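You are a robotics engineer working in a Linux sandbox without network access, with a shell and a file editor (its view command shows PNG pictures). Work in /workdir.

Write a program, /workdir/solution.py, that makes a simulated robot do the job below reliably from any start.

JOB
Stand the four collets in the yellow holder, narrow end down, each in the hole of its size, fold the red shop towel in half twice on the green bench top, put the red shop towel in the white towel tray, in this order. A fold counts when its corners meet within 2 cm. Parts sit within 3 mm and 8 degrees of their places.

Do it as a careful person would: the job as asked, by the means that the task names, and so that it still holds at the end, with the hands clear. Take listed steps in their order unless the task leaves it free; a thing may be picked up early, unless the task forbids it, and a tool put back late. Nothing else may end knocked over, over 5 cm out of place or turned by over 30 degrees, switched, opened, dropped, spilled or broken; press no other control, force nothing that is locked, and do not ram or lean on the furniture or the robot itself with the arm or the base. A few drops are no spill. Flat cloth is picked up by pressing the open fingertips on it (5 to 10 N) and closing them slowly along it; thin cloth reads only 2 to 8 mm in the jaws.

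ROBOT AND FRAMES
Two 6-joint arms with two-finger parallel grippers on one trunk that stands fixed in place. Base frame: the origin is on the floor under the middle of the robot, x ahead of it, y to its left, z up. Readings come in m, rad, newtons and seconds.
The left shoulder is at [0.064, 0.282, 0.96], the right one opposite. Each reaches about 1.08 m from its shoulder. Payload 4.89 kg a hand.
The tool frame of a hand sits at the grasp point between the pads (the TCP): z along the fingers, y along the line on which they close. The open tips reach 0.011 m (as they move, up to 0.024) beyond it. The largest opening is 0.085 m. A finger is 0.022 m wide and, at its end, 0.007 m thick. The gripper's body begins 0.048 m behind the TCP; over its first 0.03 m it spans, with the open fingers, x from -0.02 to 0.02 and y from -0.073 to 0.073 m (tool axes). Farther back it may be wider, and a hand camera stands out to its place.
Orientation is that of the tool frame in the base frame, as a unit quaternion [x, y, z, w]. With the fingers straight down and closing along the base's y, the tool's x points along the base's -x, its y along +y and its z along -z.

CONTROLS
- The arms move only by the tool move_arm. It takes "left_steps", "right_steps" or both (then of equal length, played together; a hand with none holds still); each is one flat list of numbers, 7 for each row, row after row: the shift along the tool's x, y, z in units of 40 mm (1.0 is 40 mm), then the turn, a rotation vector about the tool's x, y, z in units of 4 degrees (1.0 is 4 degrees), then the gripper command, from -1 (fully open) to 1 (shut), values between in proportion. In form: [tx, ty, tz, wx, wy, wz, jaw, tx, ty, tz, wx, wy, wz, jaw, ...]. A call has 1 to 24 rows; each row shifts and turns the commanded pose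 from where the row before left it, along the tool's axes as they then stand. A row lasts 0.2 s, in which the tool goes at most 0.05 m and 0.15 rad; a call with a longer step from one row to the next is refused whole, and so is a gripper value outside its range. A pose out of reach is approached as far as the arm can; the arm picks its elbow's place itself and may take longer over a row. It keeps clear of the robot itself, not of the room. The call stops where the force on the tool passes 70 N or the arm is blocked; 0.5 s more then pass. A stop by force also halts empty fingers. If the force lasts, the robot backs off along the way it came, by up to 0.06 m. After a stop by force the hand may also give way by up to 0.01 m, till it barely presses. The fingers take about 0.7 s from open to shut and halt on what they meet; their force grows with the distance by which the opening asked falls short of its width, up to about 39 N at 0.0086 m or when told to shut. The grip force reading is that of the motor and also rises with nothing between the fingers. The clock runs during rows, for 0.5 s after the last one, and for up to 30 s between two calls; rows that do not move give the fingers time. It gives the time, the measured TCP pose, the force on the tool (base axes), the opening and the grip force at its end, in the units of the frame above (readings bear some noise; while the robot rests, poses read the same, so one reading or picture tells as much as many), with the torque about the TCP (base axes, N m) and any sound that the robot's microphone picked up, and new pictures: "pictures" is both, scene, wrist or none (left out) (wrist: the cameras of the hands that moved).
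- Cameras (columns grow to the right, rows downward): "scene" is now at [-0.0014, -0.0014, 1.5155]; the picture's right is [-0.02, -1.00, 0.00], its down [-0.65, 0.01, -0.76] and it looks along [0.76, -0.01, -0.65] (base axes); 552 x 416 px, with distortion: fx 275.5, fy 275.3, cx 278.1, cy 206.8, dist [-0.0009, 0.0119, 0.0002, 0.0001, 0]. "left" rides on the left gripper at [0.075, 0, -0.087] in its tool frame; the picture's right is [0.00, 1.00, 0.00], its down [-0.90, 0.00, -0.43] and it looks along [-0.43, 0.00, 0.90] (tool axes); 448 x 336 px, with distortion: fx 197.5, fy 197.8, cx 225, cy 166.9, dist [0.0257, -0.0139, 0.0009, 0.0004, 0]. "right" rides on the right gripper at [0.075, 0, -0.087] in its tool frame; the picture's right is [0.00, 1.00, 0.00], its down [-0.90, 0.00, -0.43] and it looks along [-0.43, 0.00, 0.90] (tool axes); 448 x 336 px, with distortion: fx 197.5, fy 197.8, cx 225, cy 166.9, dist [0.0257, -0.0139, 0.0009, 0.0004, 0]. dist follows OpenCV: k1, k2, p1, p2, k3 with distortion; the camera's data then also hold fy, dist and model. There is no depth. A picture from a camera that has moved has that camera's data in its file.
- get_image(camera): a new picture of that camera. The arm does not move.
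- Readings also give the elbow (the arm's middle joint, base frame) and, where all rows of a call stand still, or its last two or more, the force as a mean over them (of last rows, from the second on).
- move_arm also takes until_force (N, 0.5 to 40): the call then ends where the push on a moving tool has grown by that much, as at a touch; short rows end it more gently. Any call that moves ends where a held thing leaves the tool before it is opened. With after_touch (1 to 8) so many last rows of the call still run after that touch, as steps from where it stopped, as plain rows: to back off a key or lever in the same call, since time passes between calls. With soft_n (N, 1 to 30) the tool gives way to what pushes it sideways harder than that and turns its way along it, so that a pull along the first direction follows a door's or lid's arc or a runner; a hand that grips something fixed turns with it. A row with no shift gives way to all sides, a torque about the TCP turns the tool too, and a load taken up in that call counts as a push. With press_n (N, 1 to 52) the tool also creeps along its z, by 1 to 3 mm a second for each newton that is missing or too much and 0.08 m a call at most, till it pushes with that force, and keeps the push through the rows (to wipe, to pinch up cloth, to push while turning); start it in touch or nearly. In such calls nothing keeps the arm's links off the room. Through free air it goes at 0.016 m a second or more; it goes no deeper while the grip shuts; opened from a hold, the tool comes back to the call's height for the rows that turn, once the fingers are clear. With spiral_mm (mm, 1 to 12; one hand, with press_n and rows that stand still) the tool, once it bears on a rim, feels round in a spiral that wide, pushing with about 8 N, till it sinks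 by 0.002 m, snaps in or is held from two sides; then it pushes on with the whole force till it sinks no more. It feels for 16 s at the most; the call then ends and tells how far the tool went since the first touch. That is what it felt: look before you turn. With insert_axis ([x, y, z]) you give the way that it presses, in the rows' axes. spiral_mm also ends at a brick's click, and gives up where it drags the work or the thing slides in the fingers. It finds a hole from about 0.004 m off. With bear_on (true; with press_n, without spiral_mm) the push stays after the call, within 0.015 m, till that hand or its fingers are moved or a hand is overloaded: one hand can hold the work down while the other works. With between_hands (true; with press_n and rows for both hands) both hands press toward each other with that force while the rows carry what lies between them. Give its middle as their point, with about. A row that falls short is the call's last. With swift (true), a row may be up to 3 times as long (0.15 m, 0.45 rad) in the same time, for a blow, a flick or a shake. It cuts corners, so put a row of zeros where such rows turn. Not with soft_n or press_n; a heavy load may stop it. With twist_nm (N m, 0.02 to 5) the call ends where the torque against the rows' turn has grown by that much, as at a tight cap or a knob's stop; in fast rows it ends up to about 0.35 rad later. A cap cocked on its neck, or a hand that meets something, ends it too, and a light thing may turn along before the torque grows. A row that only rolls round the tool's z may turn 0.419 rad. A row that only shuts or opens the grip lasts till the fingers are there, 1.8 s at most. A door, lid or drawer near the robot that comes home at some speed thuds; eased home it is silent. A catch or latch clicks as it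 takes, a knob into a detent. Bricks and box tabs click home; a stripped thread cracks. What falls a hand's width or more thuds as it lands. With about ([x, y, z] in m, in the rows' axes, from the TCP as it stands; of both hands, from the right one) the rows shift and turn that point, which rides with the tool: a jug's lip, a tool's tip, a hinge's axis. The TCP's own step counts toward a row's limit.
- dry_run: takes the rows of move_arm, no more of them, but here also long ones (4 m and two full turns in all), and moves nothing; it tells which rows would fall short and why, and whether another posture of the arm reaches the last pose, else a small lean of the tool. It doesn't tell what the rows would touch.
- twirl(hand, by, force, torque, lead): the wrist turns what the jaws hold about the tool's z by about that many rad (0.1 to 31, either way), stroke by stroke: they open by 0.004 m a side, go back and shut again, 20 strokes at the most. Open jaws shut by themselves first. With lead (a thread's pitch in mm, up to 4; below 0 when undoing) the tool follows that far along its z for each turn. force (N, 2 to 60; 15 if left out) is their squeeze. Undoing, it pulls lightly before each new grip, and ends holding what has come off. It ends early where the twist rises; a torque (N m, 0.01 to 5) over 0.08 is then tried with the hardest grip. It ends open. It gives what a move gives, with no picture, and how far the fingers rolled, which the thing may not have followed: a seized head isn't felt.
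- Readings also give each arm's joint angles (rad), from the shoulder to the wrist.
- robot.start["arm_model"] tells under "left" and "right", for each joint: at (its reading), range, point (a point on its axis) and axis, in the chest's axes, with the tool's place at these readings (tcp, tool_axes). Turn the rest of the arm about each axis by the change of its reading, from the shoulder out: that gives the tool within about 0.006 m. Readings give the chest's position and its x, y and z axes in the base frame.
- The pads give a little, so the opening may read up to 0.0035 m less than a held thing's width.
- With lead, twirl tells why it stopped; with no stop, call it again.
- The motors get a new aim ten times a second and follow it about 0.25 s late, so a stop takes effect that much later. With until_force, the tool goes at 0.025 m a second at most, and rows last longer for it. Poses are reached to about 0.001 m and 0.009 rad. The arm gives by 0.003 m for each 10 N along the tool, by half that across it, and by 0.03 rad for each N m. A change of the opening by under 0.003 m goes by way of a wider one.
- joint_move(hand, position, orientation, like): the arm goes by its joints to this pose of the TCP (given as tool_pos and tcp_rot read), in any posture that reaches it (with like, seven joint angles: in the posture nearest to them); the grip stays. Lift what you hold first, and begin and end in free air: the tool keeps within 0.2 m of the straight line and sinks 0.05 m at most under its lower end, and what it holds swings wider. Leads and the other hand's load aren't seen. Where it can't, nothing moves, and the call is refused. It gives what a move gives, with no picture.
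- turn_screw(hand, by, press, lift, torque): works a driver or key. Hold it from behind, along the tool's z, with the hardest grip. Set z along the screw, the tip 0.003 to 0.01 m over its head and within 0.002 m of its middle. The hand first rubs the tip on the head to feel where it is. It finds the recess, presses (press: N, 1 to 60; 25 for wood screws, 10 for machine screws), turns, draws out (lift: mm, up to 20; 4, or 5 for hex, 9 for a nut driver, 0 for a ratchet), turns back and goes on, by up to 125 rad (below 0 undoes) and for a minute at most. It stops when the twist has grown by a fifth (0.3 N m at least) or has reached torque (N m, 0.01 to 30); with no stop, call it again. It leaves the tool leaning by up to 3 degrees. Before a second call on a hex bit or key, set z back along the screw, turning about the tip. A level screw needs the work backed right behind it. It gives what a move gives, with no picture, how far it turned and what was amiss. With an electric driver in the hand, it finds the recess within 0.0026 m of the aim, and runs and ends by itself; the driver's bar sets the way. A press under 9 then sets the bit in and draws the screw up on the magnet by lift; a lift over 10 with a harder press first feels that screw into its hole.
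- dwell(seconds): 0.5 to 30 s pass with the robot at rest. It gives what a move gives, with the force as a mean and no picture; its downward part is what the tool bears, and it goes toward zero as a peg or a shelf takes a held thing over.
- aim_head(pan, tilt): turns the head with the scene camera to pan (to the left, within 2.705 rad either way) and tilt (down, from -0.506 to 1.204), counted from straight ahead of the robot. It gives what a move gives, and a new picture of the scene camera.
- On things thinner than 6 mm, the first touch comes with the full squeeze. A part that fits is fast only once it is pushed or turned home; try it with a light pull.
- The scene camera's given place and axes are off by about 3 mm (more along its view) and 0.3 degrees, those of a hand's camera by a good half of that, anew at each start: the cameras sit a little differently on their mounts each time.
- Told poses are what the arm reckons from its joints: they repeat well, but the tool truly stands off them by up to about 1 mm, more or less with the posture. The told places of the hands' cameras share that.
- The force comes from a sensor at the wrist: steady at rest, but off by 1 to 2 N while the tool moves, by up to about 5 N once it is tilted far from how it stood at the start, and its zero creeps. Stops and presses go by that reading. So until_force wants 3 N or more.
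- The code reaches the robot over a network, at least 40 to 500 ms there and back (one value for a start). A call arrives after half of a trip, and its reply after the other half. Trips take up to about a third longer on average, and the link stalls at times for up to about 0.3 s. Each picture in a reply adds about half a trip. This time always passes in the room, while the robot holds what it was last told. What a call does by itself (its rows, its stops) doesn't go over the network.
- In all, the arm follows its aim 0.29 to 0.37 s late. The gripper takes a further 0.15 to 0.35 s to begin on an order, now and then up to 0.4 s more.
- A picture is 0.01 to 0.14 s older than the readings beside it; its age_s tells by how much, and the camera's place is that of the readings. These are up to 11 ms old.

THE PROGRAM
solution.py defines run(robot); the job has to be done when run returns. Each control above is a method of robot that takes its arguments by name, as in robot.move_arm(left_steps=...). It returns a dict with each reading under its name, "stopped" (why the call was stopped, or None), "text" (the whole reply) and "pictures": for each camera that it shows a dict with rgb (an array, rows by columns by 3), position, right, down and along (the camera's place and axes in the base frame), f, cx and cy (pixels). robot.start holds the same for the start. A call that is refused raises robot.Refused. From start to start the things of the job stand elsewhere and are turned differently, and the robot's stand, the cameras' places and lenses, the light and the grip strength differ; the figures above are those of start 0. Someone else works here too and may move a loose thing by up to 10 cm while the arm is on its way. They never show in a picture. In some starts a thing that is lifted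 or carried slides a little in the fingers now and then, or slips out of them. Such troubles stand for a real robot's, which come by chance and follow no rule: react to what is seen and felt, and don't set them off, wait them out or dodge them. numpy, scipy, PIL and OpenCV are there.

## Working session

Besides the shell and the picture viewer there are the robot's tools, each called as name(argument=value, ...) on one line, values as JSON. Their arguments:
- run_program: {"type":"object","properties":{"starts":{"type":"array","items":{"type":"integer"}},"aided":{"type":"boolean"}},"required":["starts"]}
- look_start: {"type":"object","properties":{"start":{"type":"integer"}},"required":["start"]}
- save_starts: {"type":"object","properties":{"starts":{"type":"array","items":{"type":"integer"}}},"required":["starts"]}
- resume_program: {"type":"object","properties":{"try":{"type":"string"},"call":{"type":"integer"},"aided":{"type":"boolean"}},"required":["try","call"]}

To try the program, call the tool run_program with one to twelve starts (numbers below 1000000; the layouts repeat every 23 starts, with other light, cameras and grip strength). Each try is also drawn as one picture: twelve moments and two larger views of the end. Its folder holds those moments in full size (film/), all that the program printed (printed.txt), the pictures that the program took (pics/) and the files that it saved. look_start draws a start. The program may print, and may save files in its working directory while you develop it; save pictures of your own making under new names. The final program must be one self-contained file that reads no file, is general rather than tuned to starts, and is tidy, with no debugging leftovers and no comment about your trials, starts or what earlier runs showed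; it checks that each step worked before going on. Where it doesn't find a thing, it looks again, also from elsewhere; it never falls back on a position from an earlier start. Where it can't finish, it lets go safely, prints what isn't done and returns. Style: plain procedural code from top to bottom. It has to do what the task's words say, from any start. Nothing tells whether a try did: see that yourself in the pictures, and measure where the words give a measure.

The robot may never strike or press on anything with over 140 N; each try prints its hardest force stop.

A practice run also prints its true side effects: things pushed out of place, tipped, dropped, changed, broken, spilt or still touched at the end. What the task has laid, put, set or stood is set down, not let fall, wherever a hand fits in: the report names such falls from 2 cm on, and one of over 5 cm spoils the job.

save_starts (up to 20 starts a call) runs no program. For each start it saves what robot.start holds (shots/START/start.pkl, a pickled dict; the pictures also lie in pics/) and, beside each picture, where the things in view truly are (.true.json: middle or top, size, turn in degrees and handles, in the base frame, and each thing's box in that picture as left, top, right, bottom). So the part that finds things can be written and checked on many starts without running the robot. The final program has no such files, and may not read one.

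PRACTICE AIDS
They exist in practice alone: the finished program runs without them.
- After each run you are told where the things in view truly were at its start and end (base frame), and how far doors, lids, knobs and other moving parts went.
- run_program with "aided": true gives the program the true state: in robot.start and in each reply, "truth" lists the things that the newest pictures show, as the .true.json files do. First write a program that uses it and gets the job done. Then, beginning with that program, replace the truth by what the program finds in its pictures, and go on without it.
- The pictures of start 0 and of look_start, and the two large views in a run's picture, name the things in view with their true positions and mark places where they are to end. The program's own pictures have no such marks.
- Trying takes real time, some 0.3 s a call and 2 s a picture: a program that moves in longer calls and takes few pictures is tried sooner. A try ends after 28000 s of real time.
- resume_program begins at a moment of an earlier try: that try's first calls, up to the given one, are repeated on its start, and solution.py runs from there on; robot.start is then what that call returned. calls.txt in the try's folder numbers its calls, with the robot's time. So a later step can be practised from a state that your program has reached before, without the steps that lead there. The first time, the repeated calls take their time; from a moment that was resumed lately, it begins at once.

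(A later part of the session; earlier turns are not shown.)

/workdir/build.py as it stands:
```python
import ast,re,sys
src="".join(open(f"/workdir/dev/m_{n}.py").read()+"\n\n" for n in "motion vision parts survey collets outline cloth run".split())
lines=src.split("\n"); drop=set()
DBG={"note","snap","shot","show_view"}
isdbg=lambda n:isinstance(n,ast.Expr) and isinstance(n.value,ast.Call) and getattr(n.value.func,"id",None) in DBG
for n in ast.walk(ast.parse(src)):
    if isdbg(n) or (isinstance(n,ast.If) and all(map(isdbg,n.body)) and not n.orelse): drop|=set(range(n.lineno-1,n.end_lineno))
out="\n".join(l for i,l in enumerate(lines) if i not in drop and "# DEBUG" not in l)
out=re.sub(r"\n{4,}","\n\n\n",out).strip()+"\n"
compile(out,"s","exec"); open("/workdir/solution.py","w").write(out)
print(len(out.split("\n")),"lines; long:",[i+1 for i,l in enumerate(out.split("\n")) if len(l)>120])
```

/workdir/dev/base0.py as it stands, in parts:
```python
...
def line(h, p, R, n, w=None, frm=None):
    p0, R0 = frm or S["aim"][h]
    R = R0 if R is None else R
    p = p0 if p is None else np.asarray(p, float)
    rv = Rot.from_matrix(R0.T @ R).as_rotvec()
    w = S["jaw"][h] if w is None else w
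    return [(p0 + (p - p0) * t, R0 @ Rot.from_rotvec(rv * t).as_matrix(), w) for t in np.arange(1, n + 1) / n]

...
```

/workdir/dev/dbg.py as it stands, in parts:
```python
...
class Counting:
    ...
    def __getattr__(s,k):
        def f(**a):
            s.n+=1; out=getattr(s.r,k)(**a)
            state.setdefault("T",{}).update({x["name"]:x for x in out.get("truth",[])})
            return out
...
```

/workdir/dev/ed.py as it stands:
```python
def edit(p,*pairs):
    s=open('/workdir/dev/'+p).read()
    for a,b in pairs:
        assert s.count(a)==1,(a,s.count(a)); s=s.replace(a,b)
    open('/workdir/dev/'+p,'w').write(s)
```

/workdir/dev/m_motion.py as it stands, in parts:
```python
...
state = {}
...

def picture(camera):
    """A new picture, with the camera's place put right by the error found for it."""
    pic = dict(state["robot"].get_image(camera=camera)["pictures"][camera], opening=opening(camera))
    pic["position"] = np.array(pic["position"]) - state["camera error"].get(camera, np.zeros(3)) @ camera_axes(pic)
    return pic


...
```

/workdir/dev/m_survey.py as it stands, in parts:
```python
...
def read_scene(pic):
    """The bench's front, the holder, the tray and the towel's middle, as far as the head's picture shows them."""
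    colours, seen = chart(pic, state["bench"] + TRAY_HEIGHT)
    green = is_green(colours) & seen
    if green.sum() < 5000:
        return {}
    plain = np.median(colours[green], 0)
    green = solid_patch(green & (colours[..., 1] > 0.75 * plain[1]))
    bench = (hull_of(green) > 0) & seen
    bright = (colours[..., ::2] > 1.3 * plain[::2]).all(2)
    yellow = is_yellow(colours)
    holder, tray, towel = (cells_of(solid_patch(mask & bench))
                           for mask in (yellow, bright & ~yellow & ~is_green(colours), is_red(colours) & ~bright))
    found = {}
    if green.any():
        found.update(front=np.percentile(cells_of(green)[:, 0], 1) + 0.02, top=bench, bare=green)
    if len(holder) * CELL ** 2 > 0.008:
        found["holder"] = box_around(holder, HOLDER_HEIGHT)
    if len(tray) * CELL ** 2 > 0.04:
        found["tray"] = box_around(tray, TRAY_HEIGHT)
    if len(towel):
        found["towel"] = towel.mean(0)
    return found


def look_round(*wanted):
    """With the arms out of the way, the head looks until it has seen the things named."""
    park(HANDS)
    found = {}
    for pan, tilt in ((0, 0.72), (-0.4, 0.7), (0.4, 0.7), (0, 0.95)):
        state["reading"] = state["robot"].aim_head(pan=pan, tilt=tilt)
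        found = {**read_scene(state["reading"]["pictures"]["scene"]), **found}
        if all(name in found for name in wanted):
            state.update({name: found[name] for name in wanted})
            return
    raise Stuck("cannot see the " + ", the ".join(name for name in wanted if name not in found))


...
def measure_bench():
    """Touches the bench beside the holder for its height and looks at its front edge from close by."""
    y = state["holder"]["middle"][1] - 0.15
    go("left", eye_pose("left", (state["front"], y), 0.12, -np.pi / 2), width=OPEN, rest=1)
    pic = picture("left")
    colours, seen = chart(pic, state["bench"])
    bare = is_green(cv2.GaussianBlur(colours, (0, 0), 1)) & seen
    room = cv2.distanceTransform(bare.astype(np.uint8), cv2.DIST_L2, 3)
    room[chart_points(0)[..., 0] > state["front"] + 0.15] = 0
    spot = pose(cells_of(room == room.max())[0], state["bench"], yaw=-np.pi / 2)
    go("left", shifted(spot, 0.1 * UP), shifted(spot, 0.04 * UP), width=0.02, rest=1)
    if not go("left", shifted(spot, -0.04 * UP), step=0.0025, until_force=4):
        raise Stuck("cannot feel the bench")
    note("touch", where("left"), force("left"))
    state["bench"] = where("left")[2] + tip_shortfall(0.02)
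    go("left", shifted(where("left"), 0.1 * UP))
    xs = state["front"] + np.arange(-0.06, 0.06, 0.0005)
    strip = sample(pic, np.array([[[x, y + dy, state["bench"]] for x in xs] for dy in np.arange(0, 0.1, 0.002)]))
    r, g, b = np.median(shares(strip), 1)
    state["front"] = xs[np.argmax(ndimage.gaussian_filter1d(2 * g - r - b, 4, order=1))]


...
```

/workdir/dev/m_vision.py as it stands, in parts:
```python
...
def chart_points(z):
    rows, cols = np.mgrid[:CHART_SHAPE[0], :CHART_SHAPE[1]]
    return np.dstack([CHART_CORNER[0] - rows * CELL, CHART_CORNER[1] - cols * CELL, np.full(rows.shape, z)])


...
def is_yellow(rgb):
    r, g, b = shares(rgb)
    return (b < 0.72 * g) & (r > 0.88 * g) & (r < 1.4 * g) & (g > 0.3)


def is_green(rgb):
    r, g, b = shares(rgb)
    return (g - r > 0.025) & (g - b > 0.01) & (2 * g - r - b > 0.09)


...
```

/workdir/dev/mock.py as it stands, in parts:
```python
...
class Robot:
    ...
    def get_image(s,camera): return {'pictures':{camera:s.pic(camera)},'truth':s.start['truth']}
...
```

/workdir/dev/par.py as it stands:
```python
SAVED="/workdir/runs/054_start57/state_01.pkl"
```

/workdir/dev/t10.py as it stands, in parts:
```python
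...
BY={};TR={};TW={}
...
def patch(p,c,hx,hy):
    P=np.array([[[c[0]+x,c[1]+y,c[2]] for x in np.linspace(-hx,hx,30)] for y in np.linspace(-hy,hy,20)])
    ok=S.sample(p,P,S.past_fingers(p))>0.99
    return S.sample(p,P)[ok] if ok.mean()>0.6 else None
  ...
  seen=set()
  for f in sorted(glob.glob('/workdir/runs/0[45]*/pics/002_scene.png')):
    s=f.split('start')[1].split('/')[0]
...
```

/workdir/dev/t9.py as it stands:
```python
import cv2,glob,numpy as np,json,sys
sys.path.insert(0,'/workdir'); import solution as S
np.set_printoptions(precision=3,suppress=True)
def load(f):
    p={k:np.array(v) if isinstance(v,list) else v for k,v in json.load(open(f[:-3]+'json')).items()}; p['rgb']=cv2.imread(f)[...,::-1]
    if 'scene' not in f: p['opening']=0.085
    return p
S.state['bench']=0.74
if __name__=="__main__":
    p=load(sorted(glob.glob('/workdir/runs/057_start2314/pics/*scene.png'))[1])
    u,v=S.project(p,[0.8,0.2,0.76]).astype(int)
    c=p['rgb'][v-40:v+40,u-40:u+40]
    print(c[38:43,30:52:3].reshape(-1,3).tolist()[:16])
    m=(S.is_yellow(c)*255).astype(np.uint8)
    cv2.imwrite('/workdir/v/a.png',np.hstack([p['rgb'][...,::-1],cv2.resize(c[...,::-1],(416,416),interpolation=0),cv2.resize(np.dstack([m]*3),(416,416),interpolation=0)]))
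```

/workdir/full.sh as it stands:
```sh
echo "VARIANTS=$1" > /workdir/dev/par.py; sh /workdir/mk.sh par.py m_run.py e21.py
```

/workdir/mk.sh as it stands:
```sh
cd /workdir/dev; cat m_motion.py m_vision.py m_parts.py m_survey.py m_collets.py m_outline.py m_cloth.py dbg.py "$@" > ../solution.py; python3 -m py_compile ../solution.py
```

```bash
cd /workdir/dev; sed -i 's/^BY={};/BY={19:0.0,21:-0.05,1:-0.05,13:-0.1};/' t10.py; python3 t10.py; cat > t11.py <<'E'
import pickle,numpy as np,cv2
D=pickle.load(open('/workdir/dev/col.pkl','rb'))
im=np.full((520,1040,3),255,np.uint8)
for k,cams in enumerate((('scene','sceneR'),('left','right'))):
    P=lambda x,y:(int(520*k+200+x*400),int(150-y*300))
    for v in np.arange(-1.2,0.9,0.2):
        cv2.line(im,P(-0.5,v),P(0.75,v),(220,220,220)); cv2.putText(im,'%.1f'%v,P(-0.5,v),0,0.35,(0,0,0))
        if -0.5<v<0.75: cv2.line(im,P(v,-1.2),P(v,0.5),(220,220,220)); cv2.putText(im,'%.1f'%v,P(v,0.45),0,0.35,(0,0,0))
    for d in D:
        if d['cam'] in cams:
            for n,c in(('holder',(0,170,220)),('bench',(0,160,0)),('towel',(0,0,255)),('tray',(90,90,90))):
                if d[n] is not None:
                    r,g,b=np.median(d[n],0); x=np.log(r/g)
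                    cv2.circle(im,P(min(x,0.76),np.log(b/g)),2,c,-1)
cv2.imwrite('/workdir/v/a.png',im)
E
python3 t11.py
```

```text
scene holder 200 2314:0.56(254,254,180)
scene bench 200 5082:0.86(144,187,144) 5105:0.87(150,195,153) 5036:0.90(107,145,110) 5128:0.91(120,160,119) 5013:0.92(114,151,114) 5151:0.92(138,175,133)
scene towel 200 5084:0.21(46,49,48) 5004:0.55(52,39,38) 5140:0.57(71,50,48) 5050:0.57(164,105,97) 38:0.61(66,44,42) 5152:0.64(94,66,62) 2314:0.64(109,66,61)
scene tray 200 
sceneR holder 80 2314:0.52(254,254,182)
sceneR bench 80 45:0.90(123,161,126)
sceneR towel 80 
sceneR tray 80 
left holder 145 2314:0.25(243,245,209) 5057:0.25(238,250,217) 28:0.27(240,239,197) 5068:0.27(254,254,207) 19:0.30(235,241,194) 34:0.30(252,251,192) 18:0.33(254,254,199)
left bench 181 22:0.89(149,195,161) 5105:0.90(144,185,147) 5059:0.90(138,183,143) 5013:0.91(128,167,132) 5036:0.91(138,188,151) 5128:0.92(122,168,133) 5151:0.92(184,236,182)
left towel 72 
left tray 0 
right holder 138 5057:0.24(236,234,195) 34:0.25(254,254,202) 5082:0.26(252,254,209) 5043:0.26(254,254,195) 5015:0.26(247,250,204) 19:0.27(254,253,200) 5095:0.33(254,253,194)
right bench 200 5050:0.00(235,254,241) 22:0.90(174,219,175) 5002:0.90(198,254,235) 5013:0.91(149,191,155) 5105:0.91(153,201,162) 5036:0.91(140,180,140) 5151:0.91(171,225,177)
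right towel 150 
right tray 40 
```

View /workdir/v/a.png

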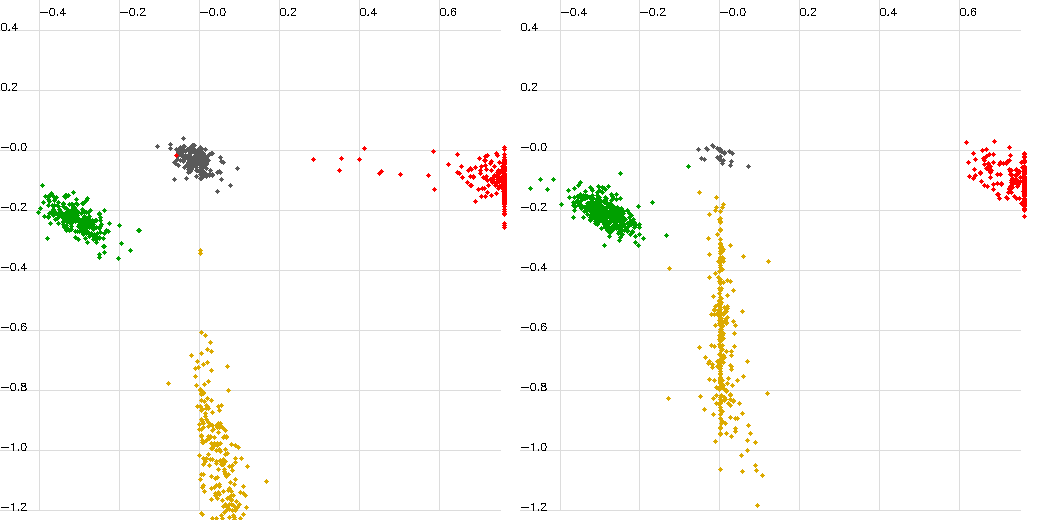

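```bash
cd /workdir/dev; cat > t12.py <<'E'
import pickle,numpy as np,cv2
D=[d for d in pickle.load(open('/workdir/dev/col.pkl','rb')) if d['bench'] is not None and d['cam']!='sceneR']
for d in D:
    m=np.median(d['bench'],0); d['m']=m
    im=cv2.imread(d['f'],0).astype(np.float32)
    d['grain']=np.median(abs(im-cv2.blur(im,(3,3))))/m[1]
    d['sharp']=np.percentile(abs(cv2.GaussianBlur(im,(0,0),0.8)-cv2.GaussianBlur(im,(0,0),1.3)),99.5)/np.percentile(abs(cv2.GaussianBlur(im,(0,0),3)-cv2.GaussianBlur(im,(0,0),5)),99.5)
K={'bright':lambda d:-d['m'].sum(),'dark':lambda d:d['m'].sum(),'warm':lambda d:d['m'][2]/d['m'][0],'cold':lambda d:-d['m'][2]/d['m'][0],'pale':lambda d:2*d['m'][1]/(d['m'][0]+d['m'][2]),'grain':lambda d:-d['grain'],'blur':lambda d:d['sharp']}
T=[]
for k,fn in K.items():
    for cam in('scene','left','right'):
        R=sorted([d for d in D if d['cam']==cam],key=fn)
        print(k,cam,' '.join('%d(%d,%d,%d)'%(d['s'],*d['m']) for d in R[:3]))
        im=cv2.resize(cv2.imread(R[0]['f']),(212,159),interpolation=cv2.INTER_AREA); cv2.putText(im,'%s %d'%(k,R[0]['s']),(2,12),0,0.45,(255,0,255)); T.append(im)
cv2.imwrite('/workdir/v/a.png',np.hstack([np.vstack(T[i:i+3]) for i in range(0,len(T),3)]))
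E
python3 t12.py
```

```text
bright scene 2314(182,246,194) 5139(158,211,168) 5123(146,205,163)
bright left 5041(198,254,216) 5068(187,247,219) 5123(181,252,210)
bright right 5050(235,254,241) 5002(198,254,235) 5120(215,254,213)
dark scene 5022(93,130,99) 17(90,132,106) 5028(95,132,104)
dark left 5014(116,147,112) 5100(114,151,113) 5135(115,151,122)
dark right 5021(44,59,42) 5027(114,150,118) 5008(106,154,123)
warm scene 5124(127,151,108) 5079(137,168,117) 2(140,164,125)
warm left 10(175,200,150) 5117(164,201,146) 5089(136,165,122)
warm right 5138(141,173,130) 18(158,196,146) 5025(147,184,139)
cold scene 5000(102,152,135) 7(123,181,155) 5001(108,157,136)
cold left 5017(117,181,159) 5032(122,176,154) 5045(121,173,153)
cold right 5155(134,211,191) 33(117,188,165) 5088(130,197,178)
pale scene 2(140,164,125) 5095(146,186,152) 5112(120,160,135)
pale left 5068(187,247,219) 5041(198,254,216) 10(175,200,150)
pale right 5050(235,254,241) 5002(198,254,235) 5120(215,254,213)
grain scene 5125(104,139,107) 5028(95,132,104) 5107(107,152,123)
grain left 5114(120,157,120) 5119(128,179,149) 5072(122,165,139)
grain right 5021(44,59,42) 5030(126,170,141) 5040(123,160,130)
blur scene 5081(124,164,127) 5104(116,162,130) 5026(124,165,129)
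blur left 5157(147,200,161) 5141(152,190,148) 5102(112,161,132)
blur right 5087(120,171,146) 5119(139,192,162) 9(146,191,152)
```

View /workdir/v/a.png

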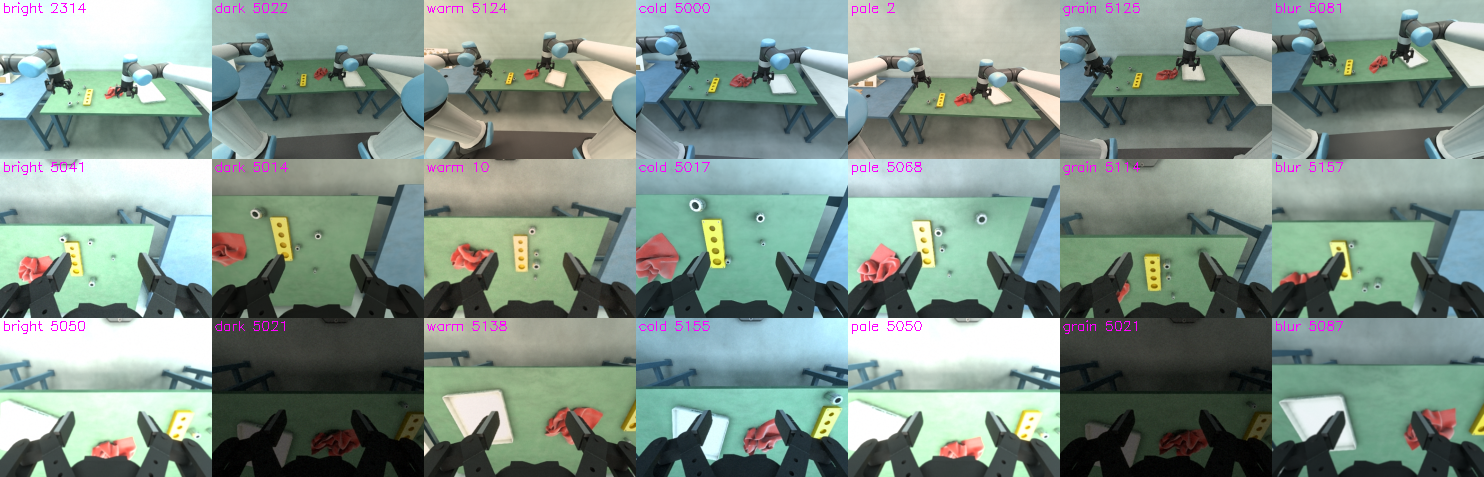

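```bash
cd /workdir/dev; python3 - <<'E'
import glob,cv2,numpy as np
for pat in('/workdir/runs/05[67]*/pics/*t.png','/workdir/shots/*/pics/*t.png','/workdir/shots/*/pics/*scene.png','/workdir/runs/05*/pics/*scene.png'):
    v=np.sort([np.percentile(cv2.imread(f)[::4,::4,1],80) for f in glob.glob(pat)]); print(len(v),v[:8],np.median(v),v[-6:])
im=cv2.imread('/workdir/shots/5021/pics/000_right.png').astype(np.float32)
a=np.clip(im*170/np.percentile(im[...,1],80),0,255)
b=cv2.imread('/workdir/shots/5050/pics/000_right.png'); c=cv2.imread('/workdir/shots/5004/pics/000_right.png')
print('noise',(im-cv2.blur(im,(7,7)))[150:190,250:330].std((0,1)),(c-cv2.blur(c.astype(np.float32),(7,7)))[190:220,190:260].std((0,1)), np.median(b[190:220,190:260],(0,1))/np.median(c[190:220,190:260],(0,1)))
cv2.imwrite('/workdir/v/a.png',np.hstack([a,b,c]))
E
```

```text
1798 [125. 128. 128. 128. 134. 136. 138. 139.] 180.0 [246. 246. 248. 251. 252. 255.]
400 [ 60. 150. 151. 153. 153. 155. 156. 156.] 193.0 [249. 254. 254. 254. 255. 255.]
200 [161. 165. 170. 171. 172. 175. 176. 177.] 203.0 [242. 243. 246. 248. 255. 255.]
75 [174. 177. 178. 179. 182. 183. 183. 183.] 202.0 [247. 253. 255. 255. 255. 255.]
noise [3.9204535 4.0631156 4.136301 ] [1.3280258 1.4084074 1.3429986] [1.6137931  1.44886364 1.80314961][ WARN:0@11.486] global loadsave.cpp:1063 imwrite_ Unsupported depth image for selected encoder is fallbacked to CV_8U.
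```

View /workdir/v/a.png

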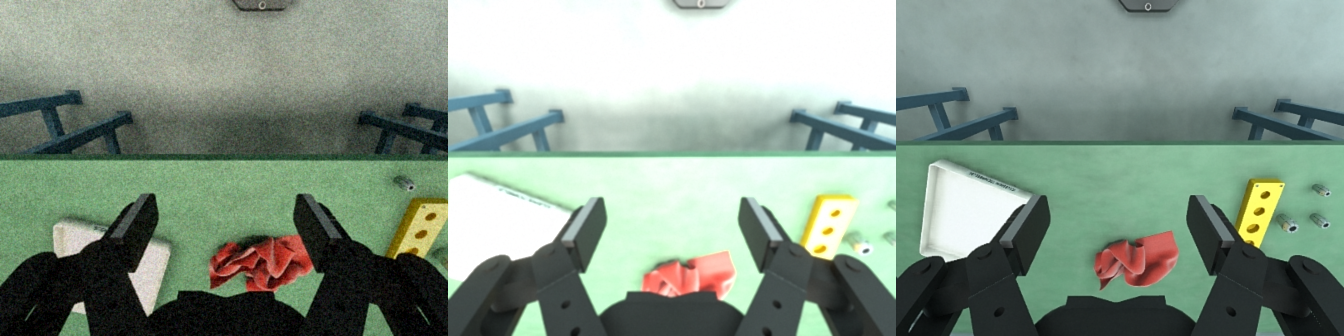

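```bash
cd /workdir/dev && python3 - <<'E'
from ed import edit
edit('m_motion.py',('''def picture(camera):''','''def brightened(pic):
    """A copy of the picture; one that is too dark is smoothed and brought up to a usual brightness."""
    rgb, level = pic["rgb"], np.percentile(pic["rgb"][..., 1], 80)
    if level < 115:
        rgb = cv2.convertScaleAbs(cv2.GaussianBlur(rgb.astype(np.float32), (0, 0), 0.7), alpha=170 / max(level, 1))
    return dict(pic, rgb=rgb)


def picture(camera):'''),
('dict(state["robot"].get_image(camera=camera)["pictures"][camera], opening','dict(brightened(state["robot"].get_image(camera=camera)["pictures"][camera]), opening'))
edit('m_survey.py',('read_scene(state["reading"]["pictures"]["scene"])','read_scene(brightened(state["reading"]["pictures"]["scene"]))'),
('''    bright = (colours[..., ::2] > 1.3 * plain[::2]).all(2)
    yellow = is_yellow(colours)
''','''    lit = colours > np.minimum(1.3 * plain, (plain + 2 * 255) / 3)
    bright = lit[..., 0] & lit[..., 2]
    yellow = is_yellow(colours) | ((colours[..., :2].min(2) > 245) & ~lit[..., 2] & (colours[..., 2] < 1.15 * plain[2]))
'''),
('''    bare = is_green(cv2.GaussianBlur(colours, (0, 0), 1)) & seen
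''','''    colours = cv2.GaussianBlur(colours, (0, 0), 1)
    bare = (is_green(colours) | (colours.min(2) > 215)) & seen & (chart_points(0)[..., 0] > state["front"])
'''))
edit('dbg.py',('''            state.setdefault("T",{})''','''            for cam,p in out.get("pictures",{}).items():
                g=globals().get("GAIN",{}).get(cam)
                if g:
                    im=p["rgb"]*g
                    if g<1: im=im+np.random.randn(*im.shape[:2],1)*3.2+np.random.randn(*im.shape)*2.4
                    p["rgb"]=np.clip(im,0,255).astype(np.uint8)
            state.setdefault("T",{})'''))
E
cd ..; python3 build.py; cat > dev/t13.py <<'E'
from t10 import *
seen=set(); fs=[]
for f in sorted(glob.glob('/workdir/runs/0[45]*/pics/002_scene.png')):
    s=f.split('start')[1].split('/')[0]
    if s not in seen: seen.add(s); fs.append((int(s),f))
for g in (1,0.3,1.3,1.5,1.7):
    bad=[];E=[]
    for s,f in fs:
        p=load(f); im=p['rgb']*float(g)
        if g<1: im=im+np.random.randn(*im.shape[:2],1)*3.2+np.random.randn(*im.shape)*2.4
        p['rgb']=np.clip(im,0,255).astype(np.uint8)
        r=S.read_scene(S.brightened(p)); b=np.median(patch(p,[0.68,BY[s%23]+0.08,0.74],0.03,0.12),0).astype(int).tolist()
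        miss=[k for k in('front','holder','tray','towel') if k not in r]
        if miss: bad.append((s,miss[0],b)); continue
        e=np.r_[r['front']-0.61,r['holder']['middle']-[0.8,BY[s%23]+0.3],r['holder']['half']-[0.115,0.037],r['tray']['middle']-TR[s%23][:2],r['tray']['half']-S.TRAY_HALF,r['towel']-TW[s%23][:2]]
        if abs(e[:9]).max()>0.035 or abs(e[9:]).max()>0.05: bad.append((s,int(abs(e).argmax()),b))
        else: E.append(e)
    print(g,len(fs),len(bad),bad[:8]); print('  ',(1000*np.min(E,0)).round(),(1000*np.max(E,0)).round())
E
cd dev; python3 t13.py
```

```text
1603 lines; long: []
1 80 0 []
   [ -7. -29. -11.  -0.  -5. -16.  -6.   1.  -1. -47.   4.] [12. -1.  8. 15.  9. 12. 12. 17. 12. -4. 32.]
0.3 80 1 [(2314, 'holder', [54, 73, 57])]
   [ -9. -29. -13.  -0.  -4. -16.  -6.   1.  -1. -47.   5.] [11. -0.  7. 16. 11. 12. 13. 17. 12. -4. 32.]
1.3 80 0 []
   [ -7. -30. -10.  -0.  -2. -15.  -6.   1.  -1. -47.   4.] [12. -1.  8. 15.  9. 12. 12. 18. 12. -4. 32.]
1.5 80 3 [(62, 0, [224, 255, 247]), (2314, 'holder', [255, 255, 255]), (2320, 'holder', [237, 255, 237])]
   [ -7. -30. -10.   0.  -2. -15.  -6.   2.  -1. -47.   4.] [12.  1.  8. 15.  9. 11. 13. 18. 12. -6. 32.]
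1.7 80 11 [(2, 0, [243, 255, 216]), (8, 'holder', [243, 255, 253]), (34, 'holder', [243, 255, 255]), (36, 6, [250, 255, 255]), (57, 'tray', [252, 255, 240]), (59, 'holder', [252, 255, 255]), (62, 'holder', [253, 255, 255]), (2310, 'holder', [245, 255, 255])]
   [ -7. -29. -10. -34.  -2. -17.  -5. -24.  -1. -50.   2.] [27. 32.  8. 11.  8. 33. 24. 18. 12. -6. 31.]
```

```bash
cd /workdir; cat > dev/var.py <<'E'
import pickle,sys
G=eval(sys.argv[1])
H={int(round(pickle.load(open(f'/workdir/shots/{s}/start.pkl','rb'))['left_tool_pos'][0]*1e4)):g for s,g in G.items()}
assert len(H)==len(G)
print(f"[dict(GAIN={H}.get(k,{{}})) for k in range(10000)]")
E
sh full.sh "$(python3 dev/var.py "{2314:{},5050:{},5021:{},5068:{},5017:{},5157:{},5114:{},5124:{},5003:{'left':0.3},5010:{'left':0.3,'scene':0.3},5012:{'left':1.45},5016:{'left':1.45}}")"; cat dev/par.py; cat D.sh S.sh
```

```text
VARIANTS=[dict(GAIN={4866: {}, 5008: {}, 6130: {}, 6705: {}, 6803: {}, 5794: {}, 5184: {}, 5407: {}, 6097: {'left': 0.3}, 5030: {'left': 0.3, 'scene': 0.3}, 5330: {'left': 1.45}, 5597: {'left': 1.45}}.get(k,{})) for k in range(10000)]
date; sh /workdir/S.sh "$@" | python3 -c "
import sys,re
for l in sys.stdin:
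    l=re.sub(r' \[-?\d+ -?\d+ [\d. ]+\]|@\d+| (jaws|down|hang|half|free)\([\d,]+\)|\([\d,]+\)| X var','',l)
    print(re.sub(r'(V\d\d )+(V\d\d)',r'\2',l).strip()[:420])"
python3 /workdir/dev/lay.py "$@"
# S.sh dir : one-line-per-event digest
python3 - "$@" <<'P'
import re,sys,glob
for a in sys.argv[1:]:
  for d in sorted(glob.glob(f'/workdir/runs/{a}' if '_' in a else f'/workdir/runs/{a}*'),key=lambda d:int(d.split('start')[-1])):
    out=[]
    for l in open(d+'/log.txt'):
        w=l.split(); t=w[0]; k=w[1] if len(w)>1 else ''
        m=re.search(r' d ([\d ]+)$',l.strip()); D=list(map(int,m.group(1).split())) if m else None
        dd='' if not D or max(D)==0 else (f'{max(D)}' if max(D)<130 else f'{D[0]},{D[1]}' if max(D[:2])<70 else '')
        if k=='VIEW': out.append(f'V{w[2]}@{w[4]}'+(f'({dd})' if dd else ''))
        elif k=='T' and w[2] in('free','jaws','hang','half','down') and dd and not (w[2]=='down' and max(D)>130): out.append(f'{w[2]}({dd})')
        elif k=='pinch': out.append('pinch'+w[2][0]+'%.1f/%.0f'%(1000*float(w[-2]),float(w[-1])))
        elif k=='folded?': n=[float(x) for x in re.findall(r'-?\d*\.\d*',l)]; out.append('[%.0f %.0f %.2f%s]'%(n[0]*1000,n[1]*1000,n[2],''.join(' %.3g'%x for x in n[3:])))
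        elif k=='!!': out.append(f'!!{t}:'+('slip' if 'left the tool' in l else 'short'+re.search(r'\[.*?\]',l).group(0) if 'None' in l else l[l.index('!!')+3:][:70]))
        elif k in('STUCK','DONE','bare','follow','spiral','right','X'): out.append(re.sub(r'\s+',' ',' '.join(w[1:]))[:(12 if k=='right' else 60)])
    print(d.split('/')[-1],' '.join(out),'t',t)
P
```

run_program(starts=[2314,5050,5021,5068,5017,5157,5114,5124,5003,5010,5012,5016], aided=true)

```text
start 2314: the program ran to its end; ended at 553 s after 297 calls; force stops 0; side effects: none; picture: runs/066_start2314/film.png
truly, at the start (base frame, m): large collet middle [0.679, 0.345, 0.763], turned -150.0 degrees; medium collet middle [0.937, 0.264, 0.76], turned 172.0 degrees; small collet middle [0.834, 0.304, 0.757], turned -104.0 degrees; tiny collet middle [0.715, 0.287, 0.756], turned 104.0 degrees; red shop towel middle [0.888, -0.071, 0.759], its own corners [[0.896, -0.115, 0.741], [1.009, -0.1, 0.777], [0.927, -0.092, 0.772], [0.777, 0.02, 0.741]], 23% lying open; green bench top top [0.97, -0.1, 0.74], turned -90.0 degrees; white towel tray top [0.881, -0.411, 0.744], turned -80.0 degrees
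truly, at the end (base frame, m): large collet middle [0.876, 0.199, 0.769], turned -105.0 degrees; medium collet middle [0.82, 0.199, 0.766], turned -129.0 degrees; small collet middle [0.768, 0.2, 0.763], turned 165.0 degrees; tiny collet middle [0.722, 0.2, 0.762], turned 15.0 degrees; red shop towel middle [0.877, -0.412, 0.747], its own corners [[0.797, -0.5, 0.747], [0.793, -0.504, 0.748], [0.79, -0.496, 0.75], [0.797, -0.503, 0.745]], 27% lying open; green bench top top [0.97, -0.1, 0.74], turned -90.0 degrees; white towel tray top [0.881, -0.411, 0.744], turned -80.0 degrees
Done: the collets stand in the holder and the folded towel lies in the tray.

start 5050: the program ran to its end; ended at 946 s after 493 calls; force stops 0; side effects: none; picture: runs/066_start5050/film.png
truly, at the start (base frame, m): large collet middle [0.932, 0.243, 0.763], turned -145.0 degrees; medium collet middle [0.801, 0.274, 0.76], turned -90.0 degrees; small collet middle [0.796, 0.355, 0.757], turned -126.0 degrees; tiny collet middle [0.711, 0.323, 0.756], turned 5.0 degrees; red shop towel middle [0.952, -0.097, 0.758], its own corners [[0.932, -0.147, 0.741], [1.036, -0.187, 0.776], [1.064, -0.088, 0.741], [0.845, 0.009, 0.741]], 31% lying open; white towel tray top [0.819, -0.473, 0.744], turned -117.0 degrees
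truly, at the end (base frame, m): large collet middle [0.875, 0.201, 0.769], turned 155.0 degrees; medium collet middle [0.82, 0.201, 0.766], turned 35.0 degrees; small collet middle [0.768, 0.2, 0.763], turned -67.0 degrees; tiny collet middle [0.722, 0.201, 0.762], turned -55.0 degrees; red shop towel middle [0.813, -0.473, 0.748], its own corners [[0.692, -0.492, 0.747], [0.697, -0.5, 0.749], [0.696, -0.487, 0.75], [0.69, -0.498, 0.745]], 27% lying open; green bench top top [0.97, -0.1, 0.74], turned -90.0 degrees; white towel tray top [0.819, -0.473, 0.744], turned -117.0 degrees; white towel tray middle [0.819, -0.473, 0.755], turned -117.0 degrees
Done: the collets stand in the holder and the folded towel lies in the tray.

start 5021: the program ran to its end; ended at 569 s after 313 calls; force stops 0; side effects: none; picture: runs/066_start5021/film.png
truly, at the start (base frame, m): large collet middle [0.839, 0.341, 0.763], turned -156.0 degrees; medium collet middle [0.758, 0.455, 0.76], turned 174.0 degrees; small collet middle [0.936, 0.439, 0.757], turned -10.0 degrees; tiny collet middle [0.648, 0.172, 0.756], turned -96.0 degrees; red shop towel middle [0.866, -0.076, 0.758], its own corners [[0.829, -0.118, 0.741], [0.923, -0.192, 0.776], [0.961, -0.076, 0.741], [0.785, 0.058, 0.741]], 29% lying open; green bench top top [0.97, -0.05, 0.74], turned -90.0 degrees; white towel tray top [0.909, -0.429, 0.744], turned -109.0 degrees
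truly, at the end (base frame, m): large collet middle [0.875, 0.25, 0.769], turned -157.0 degrees; medium collet middle [0.819, 0.25, 0.766], turned -156.0 degrees; small collet middle [0.768, 0.25, 0.763], turned -55.0 degrees; tiny collet middle [0.721, 0.25, 0.762], turned -141.0 degrees; red shop towel middle [0.909, -0.425, 0.748], its own corners [[0.797, -0.467, 0.747], [0.793, -0.462, 0.748], [0.794, -0.458, 0.75], [0.792, -0.465, 0.745]], 27% lying open; green bench top top [0.97, -0.05, 0.74], turned -90.0 degrees; white towel tray top [0.909, -0.429, 0.744], turned -109.0 degrees
Done: the collets stand in the holder and the folded towel lies in the tray.

start 5068: the program ran to its end; ended at 636 s after 299 calls; force stops 0; side effects: none; picture: runs/066_start5068/film.png
truly, at the start (base frame, m): large collet middle [0.677, 0.367, 0.763], turned 39.0 degrees; medium collet middle [0.729, 0.215, 0.76], turned 24.0 degrees; small collet middle [0.808, 0.223, 0.757], turned 10.0 degrees; tiny collet middle [0.957, 0.249, 0.756], turned -8.0 degrees; red shop towel middle [0.945, -0.097, 0.758], its own corners [[0.952, -0.149, 0.741], [1.063, -0.152, 0.776], [0.997, -0.083, 0.741], [0.791, -0.042, 0.741]], 27% lying open; white towel tray top [0.787, -0.479, 0.744], turned -90.0 degrees
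truly, at the end (base frame, m): large collet middle [0.876, 0.151, 0.769], turned 0.0 degrees; medium collet middle [0.819, 0.15, 0.766], turned 160.0 degrees; small collet middle [0.768, 0.15, 0.763], turned 130.0 degrees; tiny collet middle [0.722, 0.15, 0.762], turned -69.0 degrees; red shop towel middle [0.776, -0.482, 0.747], its own corners [[0.68, -0.553, 0.747], [0.68, -0.556, 0.748], [0.678, -0.549, 0.75], [0.68, -0.557, 0.745]], 27% lying open; green bench top top [0.97, -0.15, 0.74], turned -90.0 degrees; white towel tray top [0.787, -0.479, 0.744], turned -90.0 degrees; white towel tray middle [0.787, -0.479, 0.755], turned -90.0 degrees
Done: the collets stand in the holder and the folded towel lies in the tray.

start 5017: the program ran to its end; ended at 540 s after 302 calls; force stops 0; side effects: none; picture: runs/066_start5017/film.png
truly, at the start (base frame, m): large collet middle [0.64, 0.268, 0.763], turned 144.0 degrees; medium collet middle [0.68, 0.47, 0.76], turned 31.0 degrees; small collet middle [0.866, 0.35, 0.757], turned 71.0 degrees; tiny collet middle [0.781, 0.491, 0.756], turned -66.0 degrees; red shop towel middle [0.887, 0.007, 0.758], its own corners [[0.89, -0.04, 0.741], [1.006, -0.044, 0.776], [1.001, 0.053, 0.741], [0.746, 0.094, 0.741]], 30% lying open; green bench top top [0.97, 0.0, 0.74], turned -90.0 degrees; white towel tray top [0.853, -0.293, 0.744], turned -106.0 degrees
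truly, at the end (base frame, m): large collet middle [0.875, 0.301, 0.769], turned 144.0 degrees; medium collet middle [0.819, 0.3, 0.766], turned 77.0 degrees; small collet middle [0.767, 0.301, 0.763], turned 72.0 degrees; tiny collet middle [0.722, 0.301, 0.762], turned -65.0 degrees; red shop towel middle [0.844, -0.295, 0.747], its own corners [[0.732, -0.34, 0.747], [0.73, -0.339, 0.748], [0.731, -0.334, 0.75], [0.731, -0.342, 0.745]], 27% lying open; green bench top top [0.97, 0.0, 0.74], turned -90.0 degrees; white towel tray top [0.853, -0.293, 0.744], turned -106.0 degrees
Done: the collets stand in the holder and the folded towel lies in the tray.

start 5157: the program ran to its end; ended at 550 s after 301 calls; force stops 0; side effects: none; picture: runs/066_start5157/film.png
truly, at the start (base frame, m): large collet middle [0.929, 0.417, 0.763], turned 61.0 degrees; medium collet middle [0.966, 0.35, 0.76], turned 91.0 degrees; small collet middle [0.701, 0.311, 0.757], turned -153.0 degrees; tiny collet middle [0.849, 0.327, 0.756], turned -30.0 degrees; red shop towel middle [0.947, 0.004, 0.76], its own corners [[0.93, -0.048, 0.741], [1.032, -0.095, 0.777], [0.982, -0.041, 0.769], [0.861, 0.135, 0.741]], 25% lying open; green bench top top [0.97, -0.05, 0.74], turned -90.0 degrees; white towel tray top [0.783, -0.327, 0.744], turned -92.0 degrees; white towel tray middle [0.783, -0.327, 0.755], turned -92.0 degrees
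truly, at the end (base frame, m): large collet middle [0.875, 0.25, 0.769], turned 61.0 degrees; medium collet middle [0.819, 0.251, 0.766], turned 45.0 degrees; small collet middle [0.767, 0.25, 0.763], turned -107.0 degrees; tiny collet middle [0.722, 0.25, 0.762], turned -75.0 degrees; red shop towel middle [0.778, -0.334, 0.748], its own corners [[0.692, -0.406, 0.747], [0.685, -0.402, 0.747], [0.674, -0.401, 0.747], [0.677, -0.412, 0.745]], 27% lying open; green bench top top [0.97, -0.05, 0.74], turned -90.0 degrees; white towel tray top [0.783, -0.327, 0.744], turned -92.0 degrees
Done: the collets stand in the holder and the folded towel lies in the tray.

start 5114: the program ran to its end; ended at 669 s after 297 calls; force stops 0; side effects: none; picture: runs/066_start5114/film.png
truly, at the start (base frame, m): large collet middle [0.677, 0.367, 0.763], turned 39.0 degrees; medium collet middle [0.729, 0.215, 0.76], turned 24.0 degrees; small collet middle [0.808, 0.223, 0.757], turned 10.0 degrees; tiny collet middle [0.957, 0.249, 0.756], turned -8.0 degrees; red shop towel middle [0.945, -0.097, 0.758], its own corners [[0.952, -0.149, 0.741], [1.063, -0.152, 0.776], [0.997, -0.083, 0.741], [0.791, -0.042, 0.741]], 27% lying open; green bench top top [0.97, -0.15, 0.74], turned -90.0 degrees; white towel tray top [0.787, -0.479, 0.744], turned -90.0 degrees
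truly, at the end (base frame, m): large collet middle [0.875, 0.15, 0.769], turned 39.0 degrees; medium collet middle [0.819, 0.151, 0.766], turned 68.0 degrees; small collet middle [0.767, 0.15, 0.763], turned -4.0 degrees; tiny collet middle [0.721, 0.15, 0.762], turned -8.0 degrees; red shop towel middle [0.781, -0.486, 0.747], its own corners [[0.685, -0.557, 0.747], [0.684, -0.559, 0.748], [0.684, -0.553, 0.75], [0.685, -0.562, 0.745]], 26% lying open; green bench top top [0.97, -0.15, 0.74], turned -90.0 degrees; white towel tray top [0.787, -0.479, 0.744], turned -90.0 degrees; white towel tray middle [0.787, -0.479, 0.755], turned -90.0 degrees
Done: the collets stand in the holder and the folded towel lies in the tray.

start 5124: the program ran to its end; ended at 796 s after 451 calls; force stops 0; side effects: none; picture: runs/066_start5124/film.png
truly, at the start (base frame, m): large collet middle [0.757, 0.229, 0.763], turned 123.0 degrees; medium collet middle [0.926, 0.413, 0.76], turned 175.0 degrees; small collet middle [0.778, 0.498, 0.757], turned -77.0 degrees; tiny collet middle [0.732, 0.347, 0.756], turned 135.0 degrees; red shop towel middle [0.915, -0.02, 0.757], its own corners [[0.912, -0.066, 0.741], [1.027, -0.073, 0.777], [1.039, 0.062, 0.741], [0.775, 0.072, 0.741]], 34% lying open; white towel tray top [0.817, -0.337, 0.744], turned -115.0 degrees
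truly, at the end (base frame, m): large collet middle [0.875, 0.3, 0.769], turned -147.0 degrees; medium collet middle [0.82, 0.299, 0.766], turned 62.0 degrees; small collet middle [0.767, 0.3, 0.763], turned -76.0 degrees; tiny collet middle [0.722, 0.3, 0.762], turned 134.0 degrees; red shop towel middle [0.808, -0.337, 0.748], its own corners [[0.762, -0.226, 0.749], [0.758, -0.228, 0.747], [0.76, -0.226, 0.745], [0.758, -0.229, 0.75]], 27% lying open; green bench top top [0.97, 0.0, 0.74], turned -90.0 degrees; white towel tray top [0.817, -0.337, 0.744], turned -115.0 degrees
Done: the collets stand in the holder and the folded towel lies in the tray.

start 5003: the program ran to its end; ended at 553 s after 303 calls; force stops 0; side effects: none; picture: runs/066_start5003/film.png
truly, at the start (base frame, m): large collet middle [0.751, 0.486, 0.763], turned -48.0 degrees; medium collet middle [0.882, 0.31, 0.76], turned -160.0 degrees; small collet middle [0.829, 0.375, 0.757], turned -20.0 degrees; tiny collet middle [0.848, 0.181, 0.756], turned -123.0 degrees; red shop towel middle [0.869, 0.034, 0.758], its own corners [[0.85, -0.016, 0.741], [0.944, -0.085, 0.775], [0.957, 0.022, 0.741], [0.748, 0.162, 0.741]], 27% lying open; green bench top top [0.97, -0.05, 0.74], turned -90.0 degrees; white towel tray top [0.938, -0.407, 0.744], turned -108.0 degrees
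truly, at the end (base frame, m): large collet middle [0.875, 0.25, 0.769], turned -48.0 degrees; medium collet middle [0.821, 0.25, 0.766], turned -116.0 degrees; small collet middle [0.767, 0.251, 0.763], turned -65.0 degrees; tiny collet middle [0.722, 0.25, 0.762], turned -47.0 degrees; red shop towel middle [0.935, -0.407, 0.748], its own corners [[0.821, -0.443, 0.747], [0.819, -0.449, 0.748], [0.819, -0.442, 0.749], [0.82, -0.446, 0.745]], 27% lying open; green bench top top [0.97, -0.05, 0.74], turned -90.0 degrees; white towel tray top [0.938, -0.407, 0.744], turned -108.0 degrees
Done: the collets stand in the holder and the folded towel lies in the tray.

start 5010: the program ran to its end; ended at 557 s after 298 calls; force stops 0; side effects: none; picture: runs/066_start5010/film.png
truly, at the start (base frame, m): large collet middle [0.978, 0.42, 0.763], turned -88.0 degrees; medium collet middle [0.668, 0.466, 0.76], turned -99.0 degrees; small collet middle [0.754, 0.388, 0.757], turned -158.0 degrees; tiny collet middle [0.965, 0.369, 0.756], turned 79.0 degrees; red shop towel middle [0.897, -0.038, 0.757], its own corners [[0.889, -0.089, 0.741], [1.0, -0.121, 0.776], [0.992, -0.047, 0.741], [0.811, 0.114, 0.741]], 29% lying open; white towel tray top [0.929, -0.308, 0.744], turned -95.0 degrees
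truly, at the end (base frame, m): large collet middle [0.876, 0.299, 0.769], turned -133.0 degrees; medium collet middle [0.82, 0.299, 0.766], turned -54.0 degrees; small collet middle [0.768, 0.3, 0.763], turned -114.0 degrees; tiny collet middle [0.722, 0.3, 0.762], turned 34.0 degrees; red shop towel middle [0.922, -0.308, 0.747], its own corners [[0.819, -0.368, 0.747], [0.82, -0.373, 0.748], [0.817, -0.366, 0.749], [0.82, -0.374, 0.745]], 26% lying open; green bench top top [0.97, 0.0, 0.74], turned -90.0 degrees; white towel tray top [0.929, -0.308, 0.744], turned -95.0 degrees
Done: the collets stand in the holder and the folded towel lies in the tray.

start 5012: the program ran to its end; ended at 731 s after 372 calls; force stops 0; side effects: none; picture: runs/066_start5012/film.png
truly, at the start (base frame, m): large collet middle [0.811, 0.421, 0.763], turned 17.0 degrees; medium collet middle [0.709, 0.192, 0.76], turned 67.0 degrees; small collet middle [0.751, 0.352, 0.757], turned -70.0 degrees; tiny collet middle [0.842, 0.325, 0.756], turned -92.0 degrees; red shop towel middle [0.855, -0.075, 0.76], its own corners [[0.864, -0.117, 0.741], [0.985, -0.098, 0.774], [0.937, -0.051, 0.741], [0.7, 0.0, 0.741]], 25% lying open; green bench top top [0.97, -0.05, 0.74], turned -90.0 degrees; white towel tray top [0.918, -0.422, 0.744], turned -68.0 degrees
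truly, at the end (base frame, m): large collet middle [0.875, 0.25, 0.769], turned -15.0 degrees; medium collet middle [0.82, 0.25, 0.766], turned 22.0 degrees; small collet middle [0.768, 0.25, 0.763], turned -25.0 degrees; tiny collet middle [0.721, 0.251, 0.762], turned -45.0 degrees; red shop towel middle [0.917, -0.429, 0.749], its own corners [[0.858, -0.528, 0.748], [0.862, -0.53, 0.749], [0.849, -0.531, 0.752], [0.855, -0.535, 0.745]], 26% lying open; green bench top top [0.97, -0.05, 0.74], turned -90.0 degrees; white towel tray top [0.918, -0.422, 0.744], turned -68.0 degrees
Done: the collets stand in the holder and the folded towel lies in the tray.

start 5016: the program ran to its end; ended at 533 s after 293 calls; force stops 0; side effects: none; picture: runs/066_start5016/film.png
truly, at the start (base frame, m): large collet middle [0.735, 0.329, 0.763], turned 173.0 degrees; medium collet middle [0.792, 0.28, 0.76], turned 0.0 degrees; small collet middle [0.981, 0.243, 0.757], turned 69.0 degrees; tiny collet middle [0.68, 0.241, 0.756], turned 36.0 degrees; red shop towel middle [0.838, -0.085, 0.759], its own corners [[0.827, -0.133, 0.741], [0.937, -0.163, 0.776], [0.943, -0.059, 0.741], [0.713, 0.004, 0.741]], 29% lying open; green bench top top [0.97, -0.1, 0.74], turned -90.0 degrees; white towel tray top [0.914, -0.459, 0.744], turned -72.0 degrees
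truly, at the end (base frame, m): large collet middle [0.876, 0.199, 0.769], turned 128.0 degrees; medium collet middle [0.82, 0.201, 0.766], turned 55.0 degrees; small collet middle [0.767, 0.2, 0.763], turned 25.0 degrees; tiny collet middle [0.722, 0.2, 0.762], turned 21.0 degrees; red shop towel middle [0.908, -0.47, 0.747], its own corners [[0.843, -0.573, 0.747], [0.841, -0.571, 0.748], [0.839, -0.566, 0.75], [0.844, -0.574, 0.745]], 27% lying open; green bench top top [0.97, -0.1, 0.74], turned -90.0 degrees; white towel tray top [0.914, -0.459, 0.744], turned -72.0 degrees
Done: the collets stand in the holder and the folded towel lies in the tray.
```

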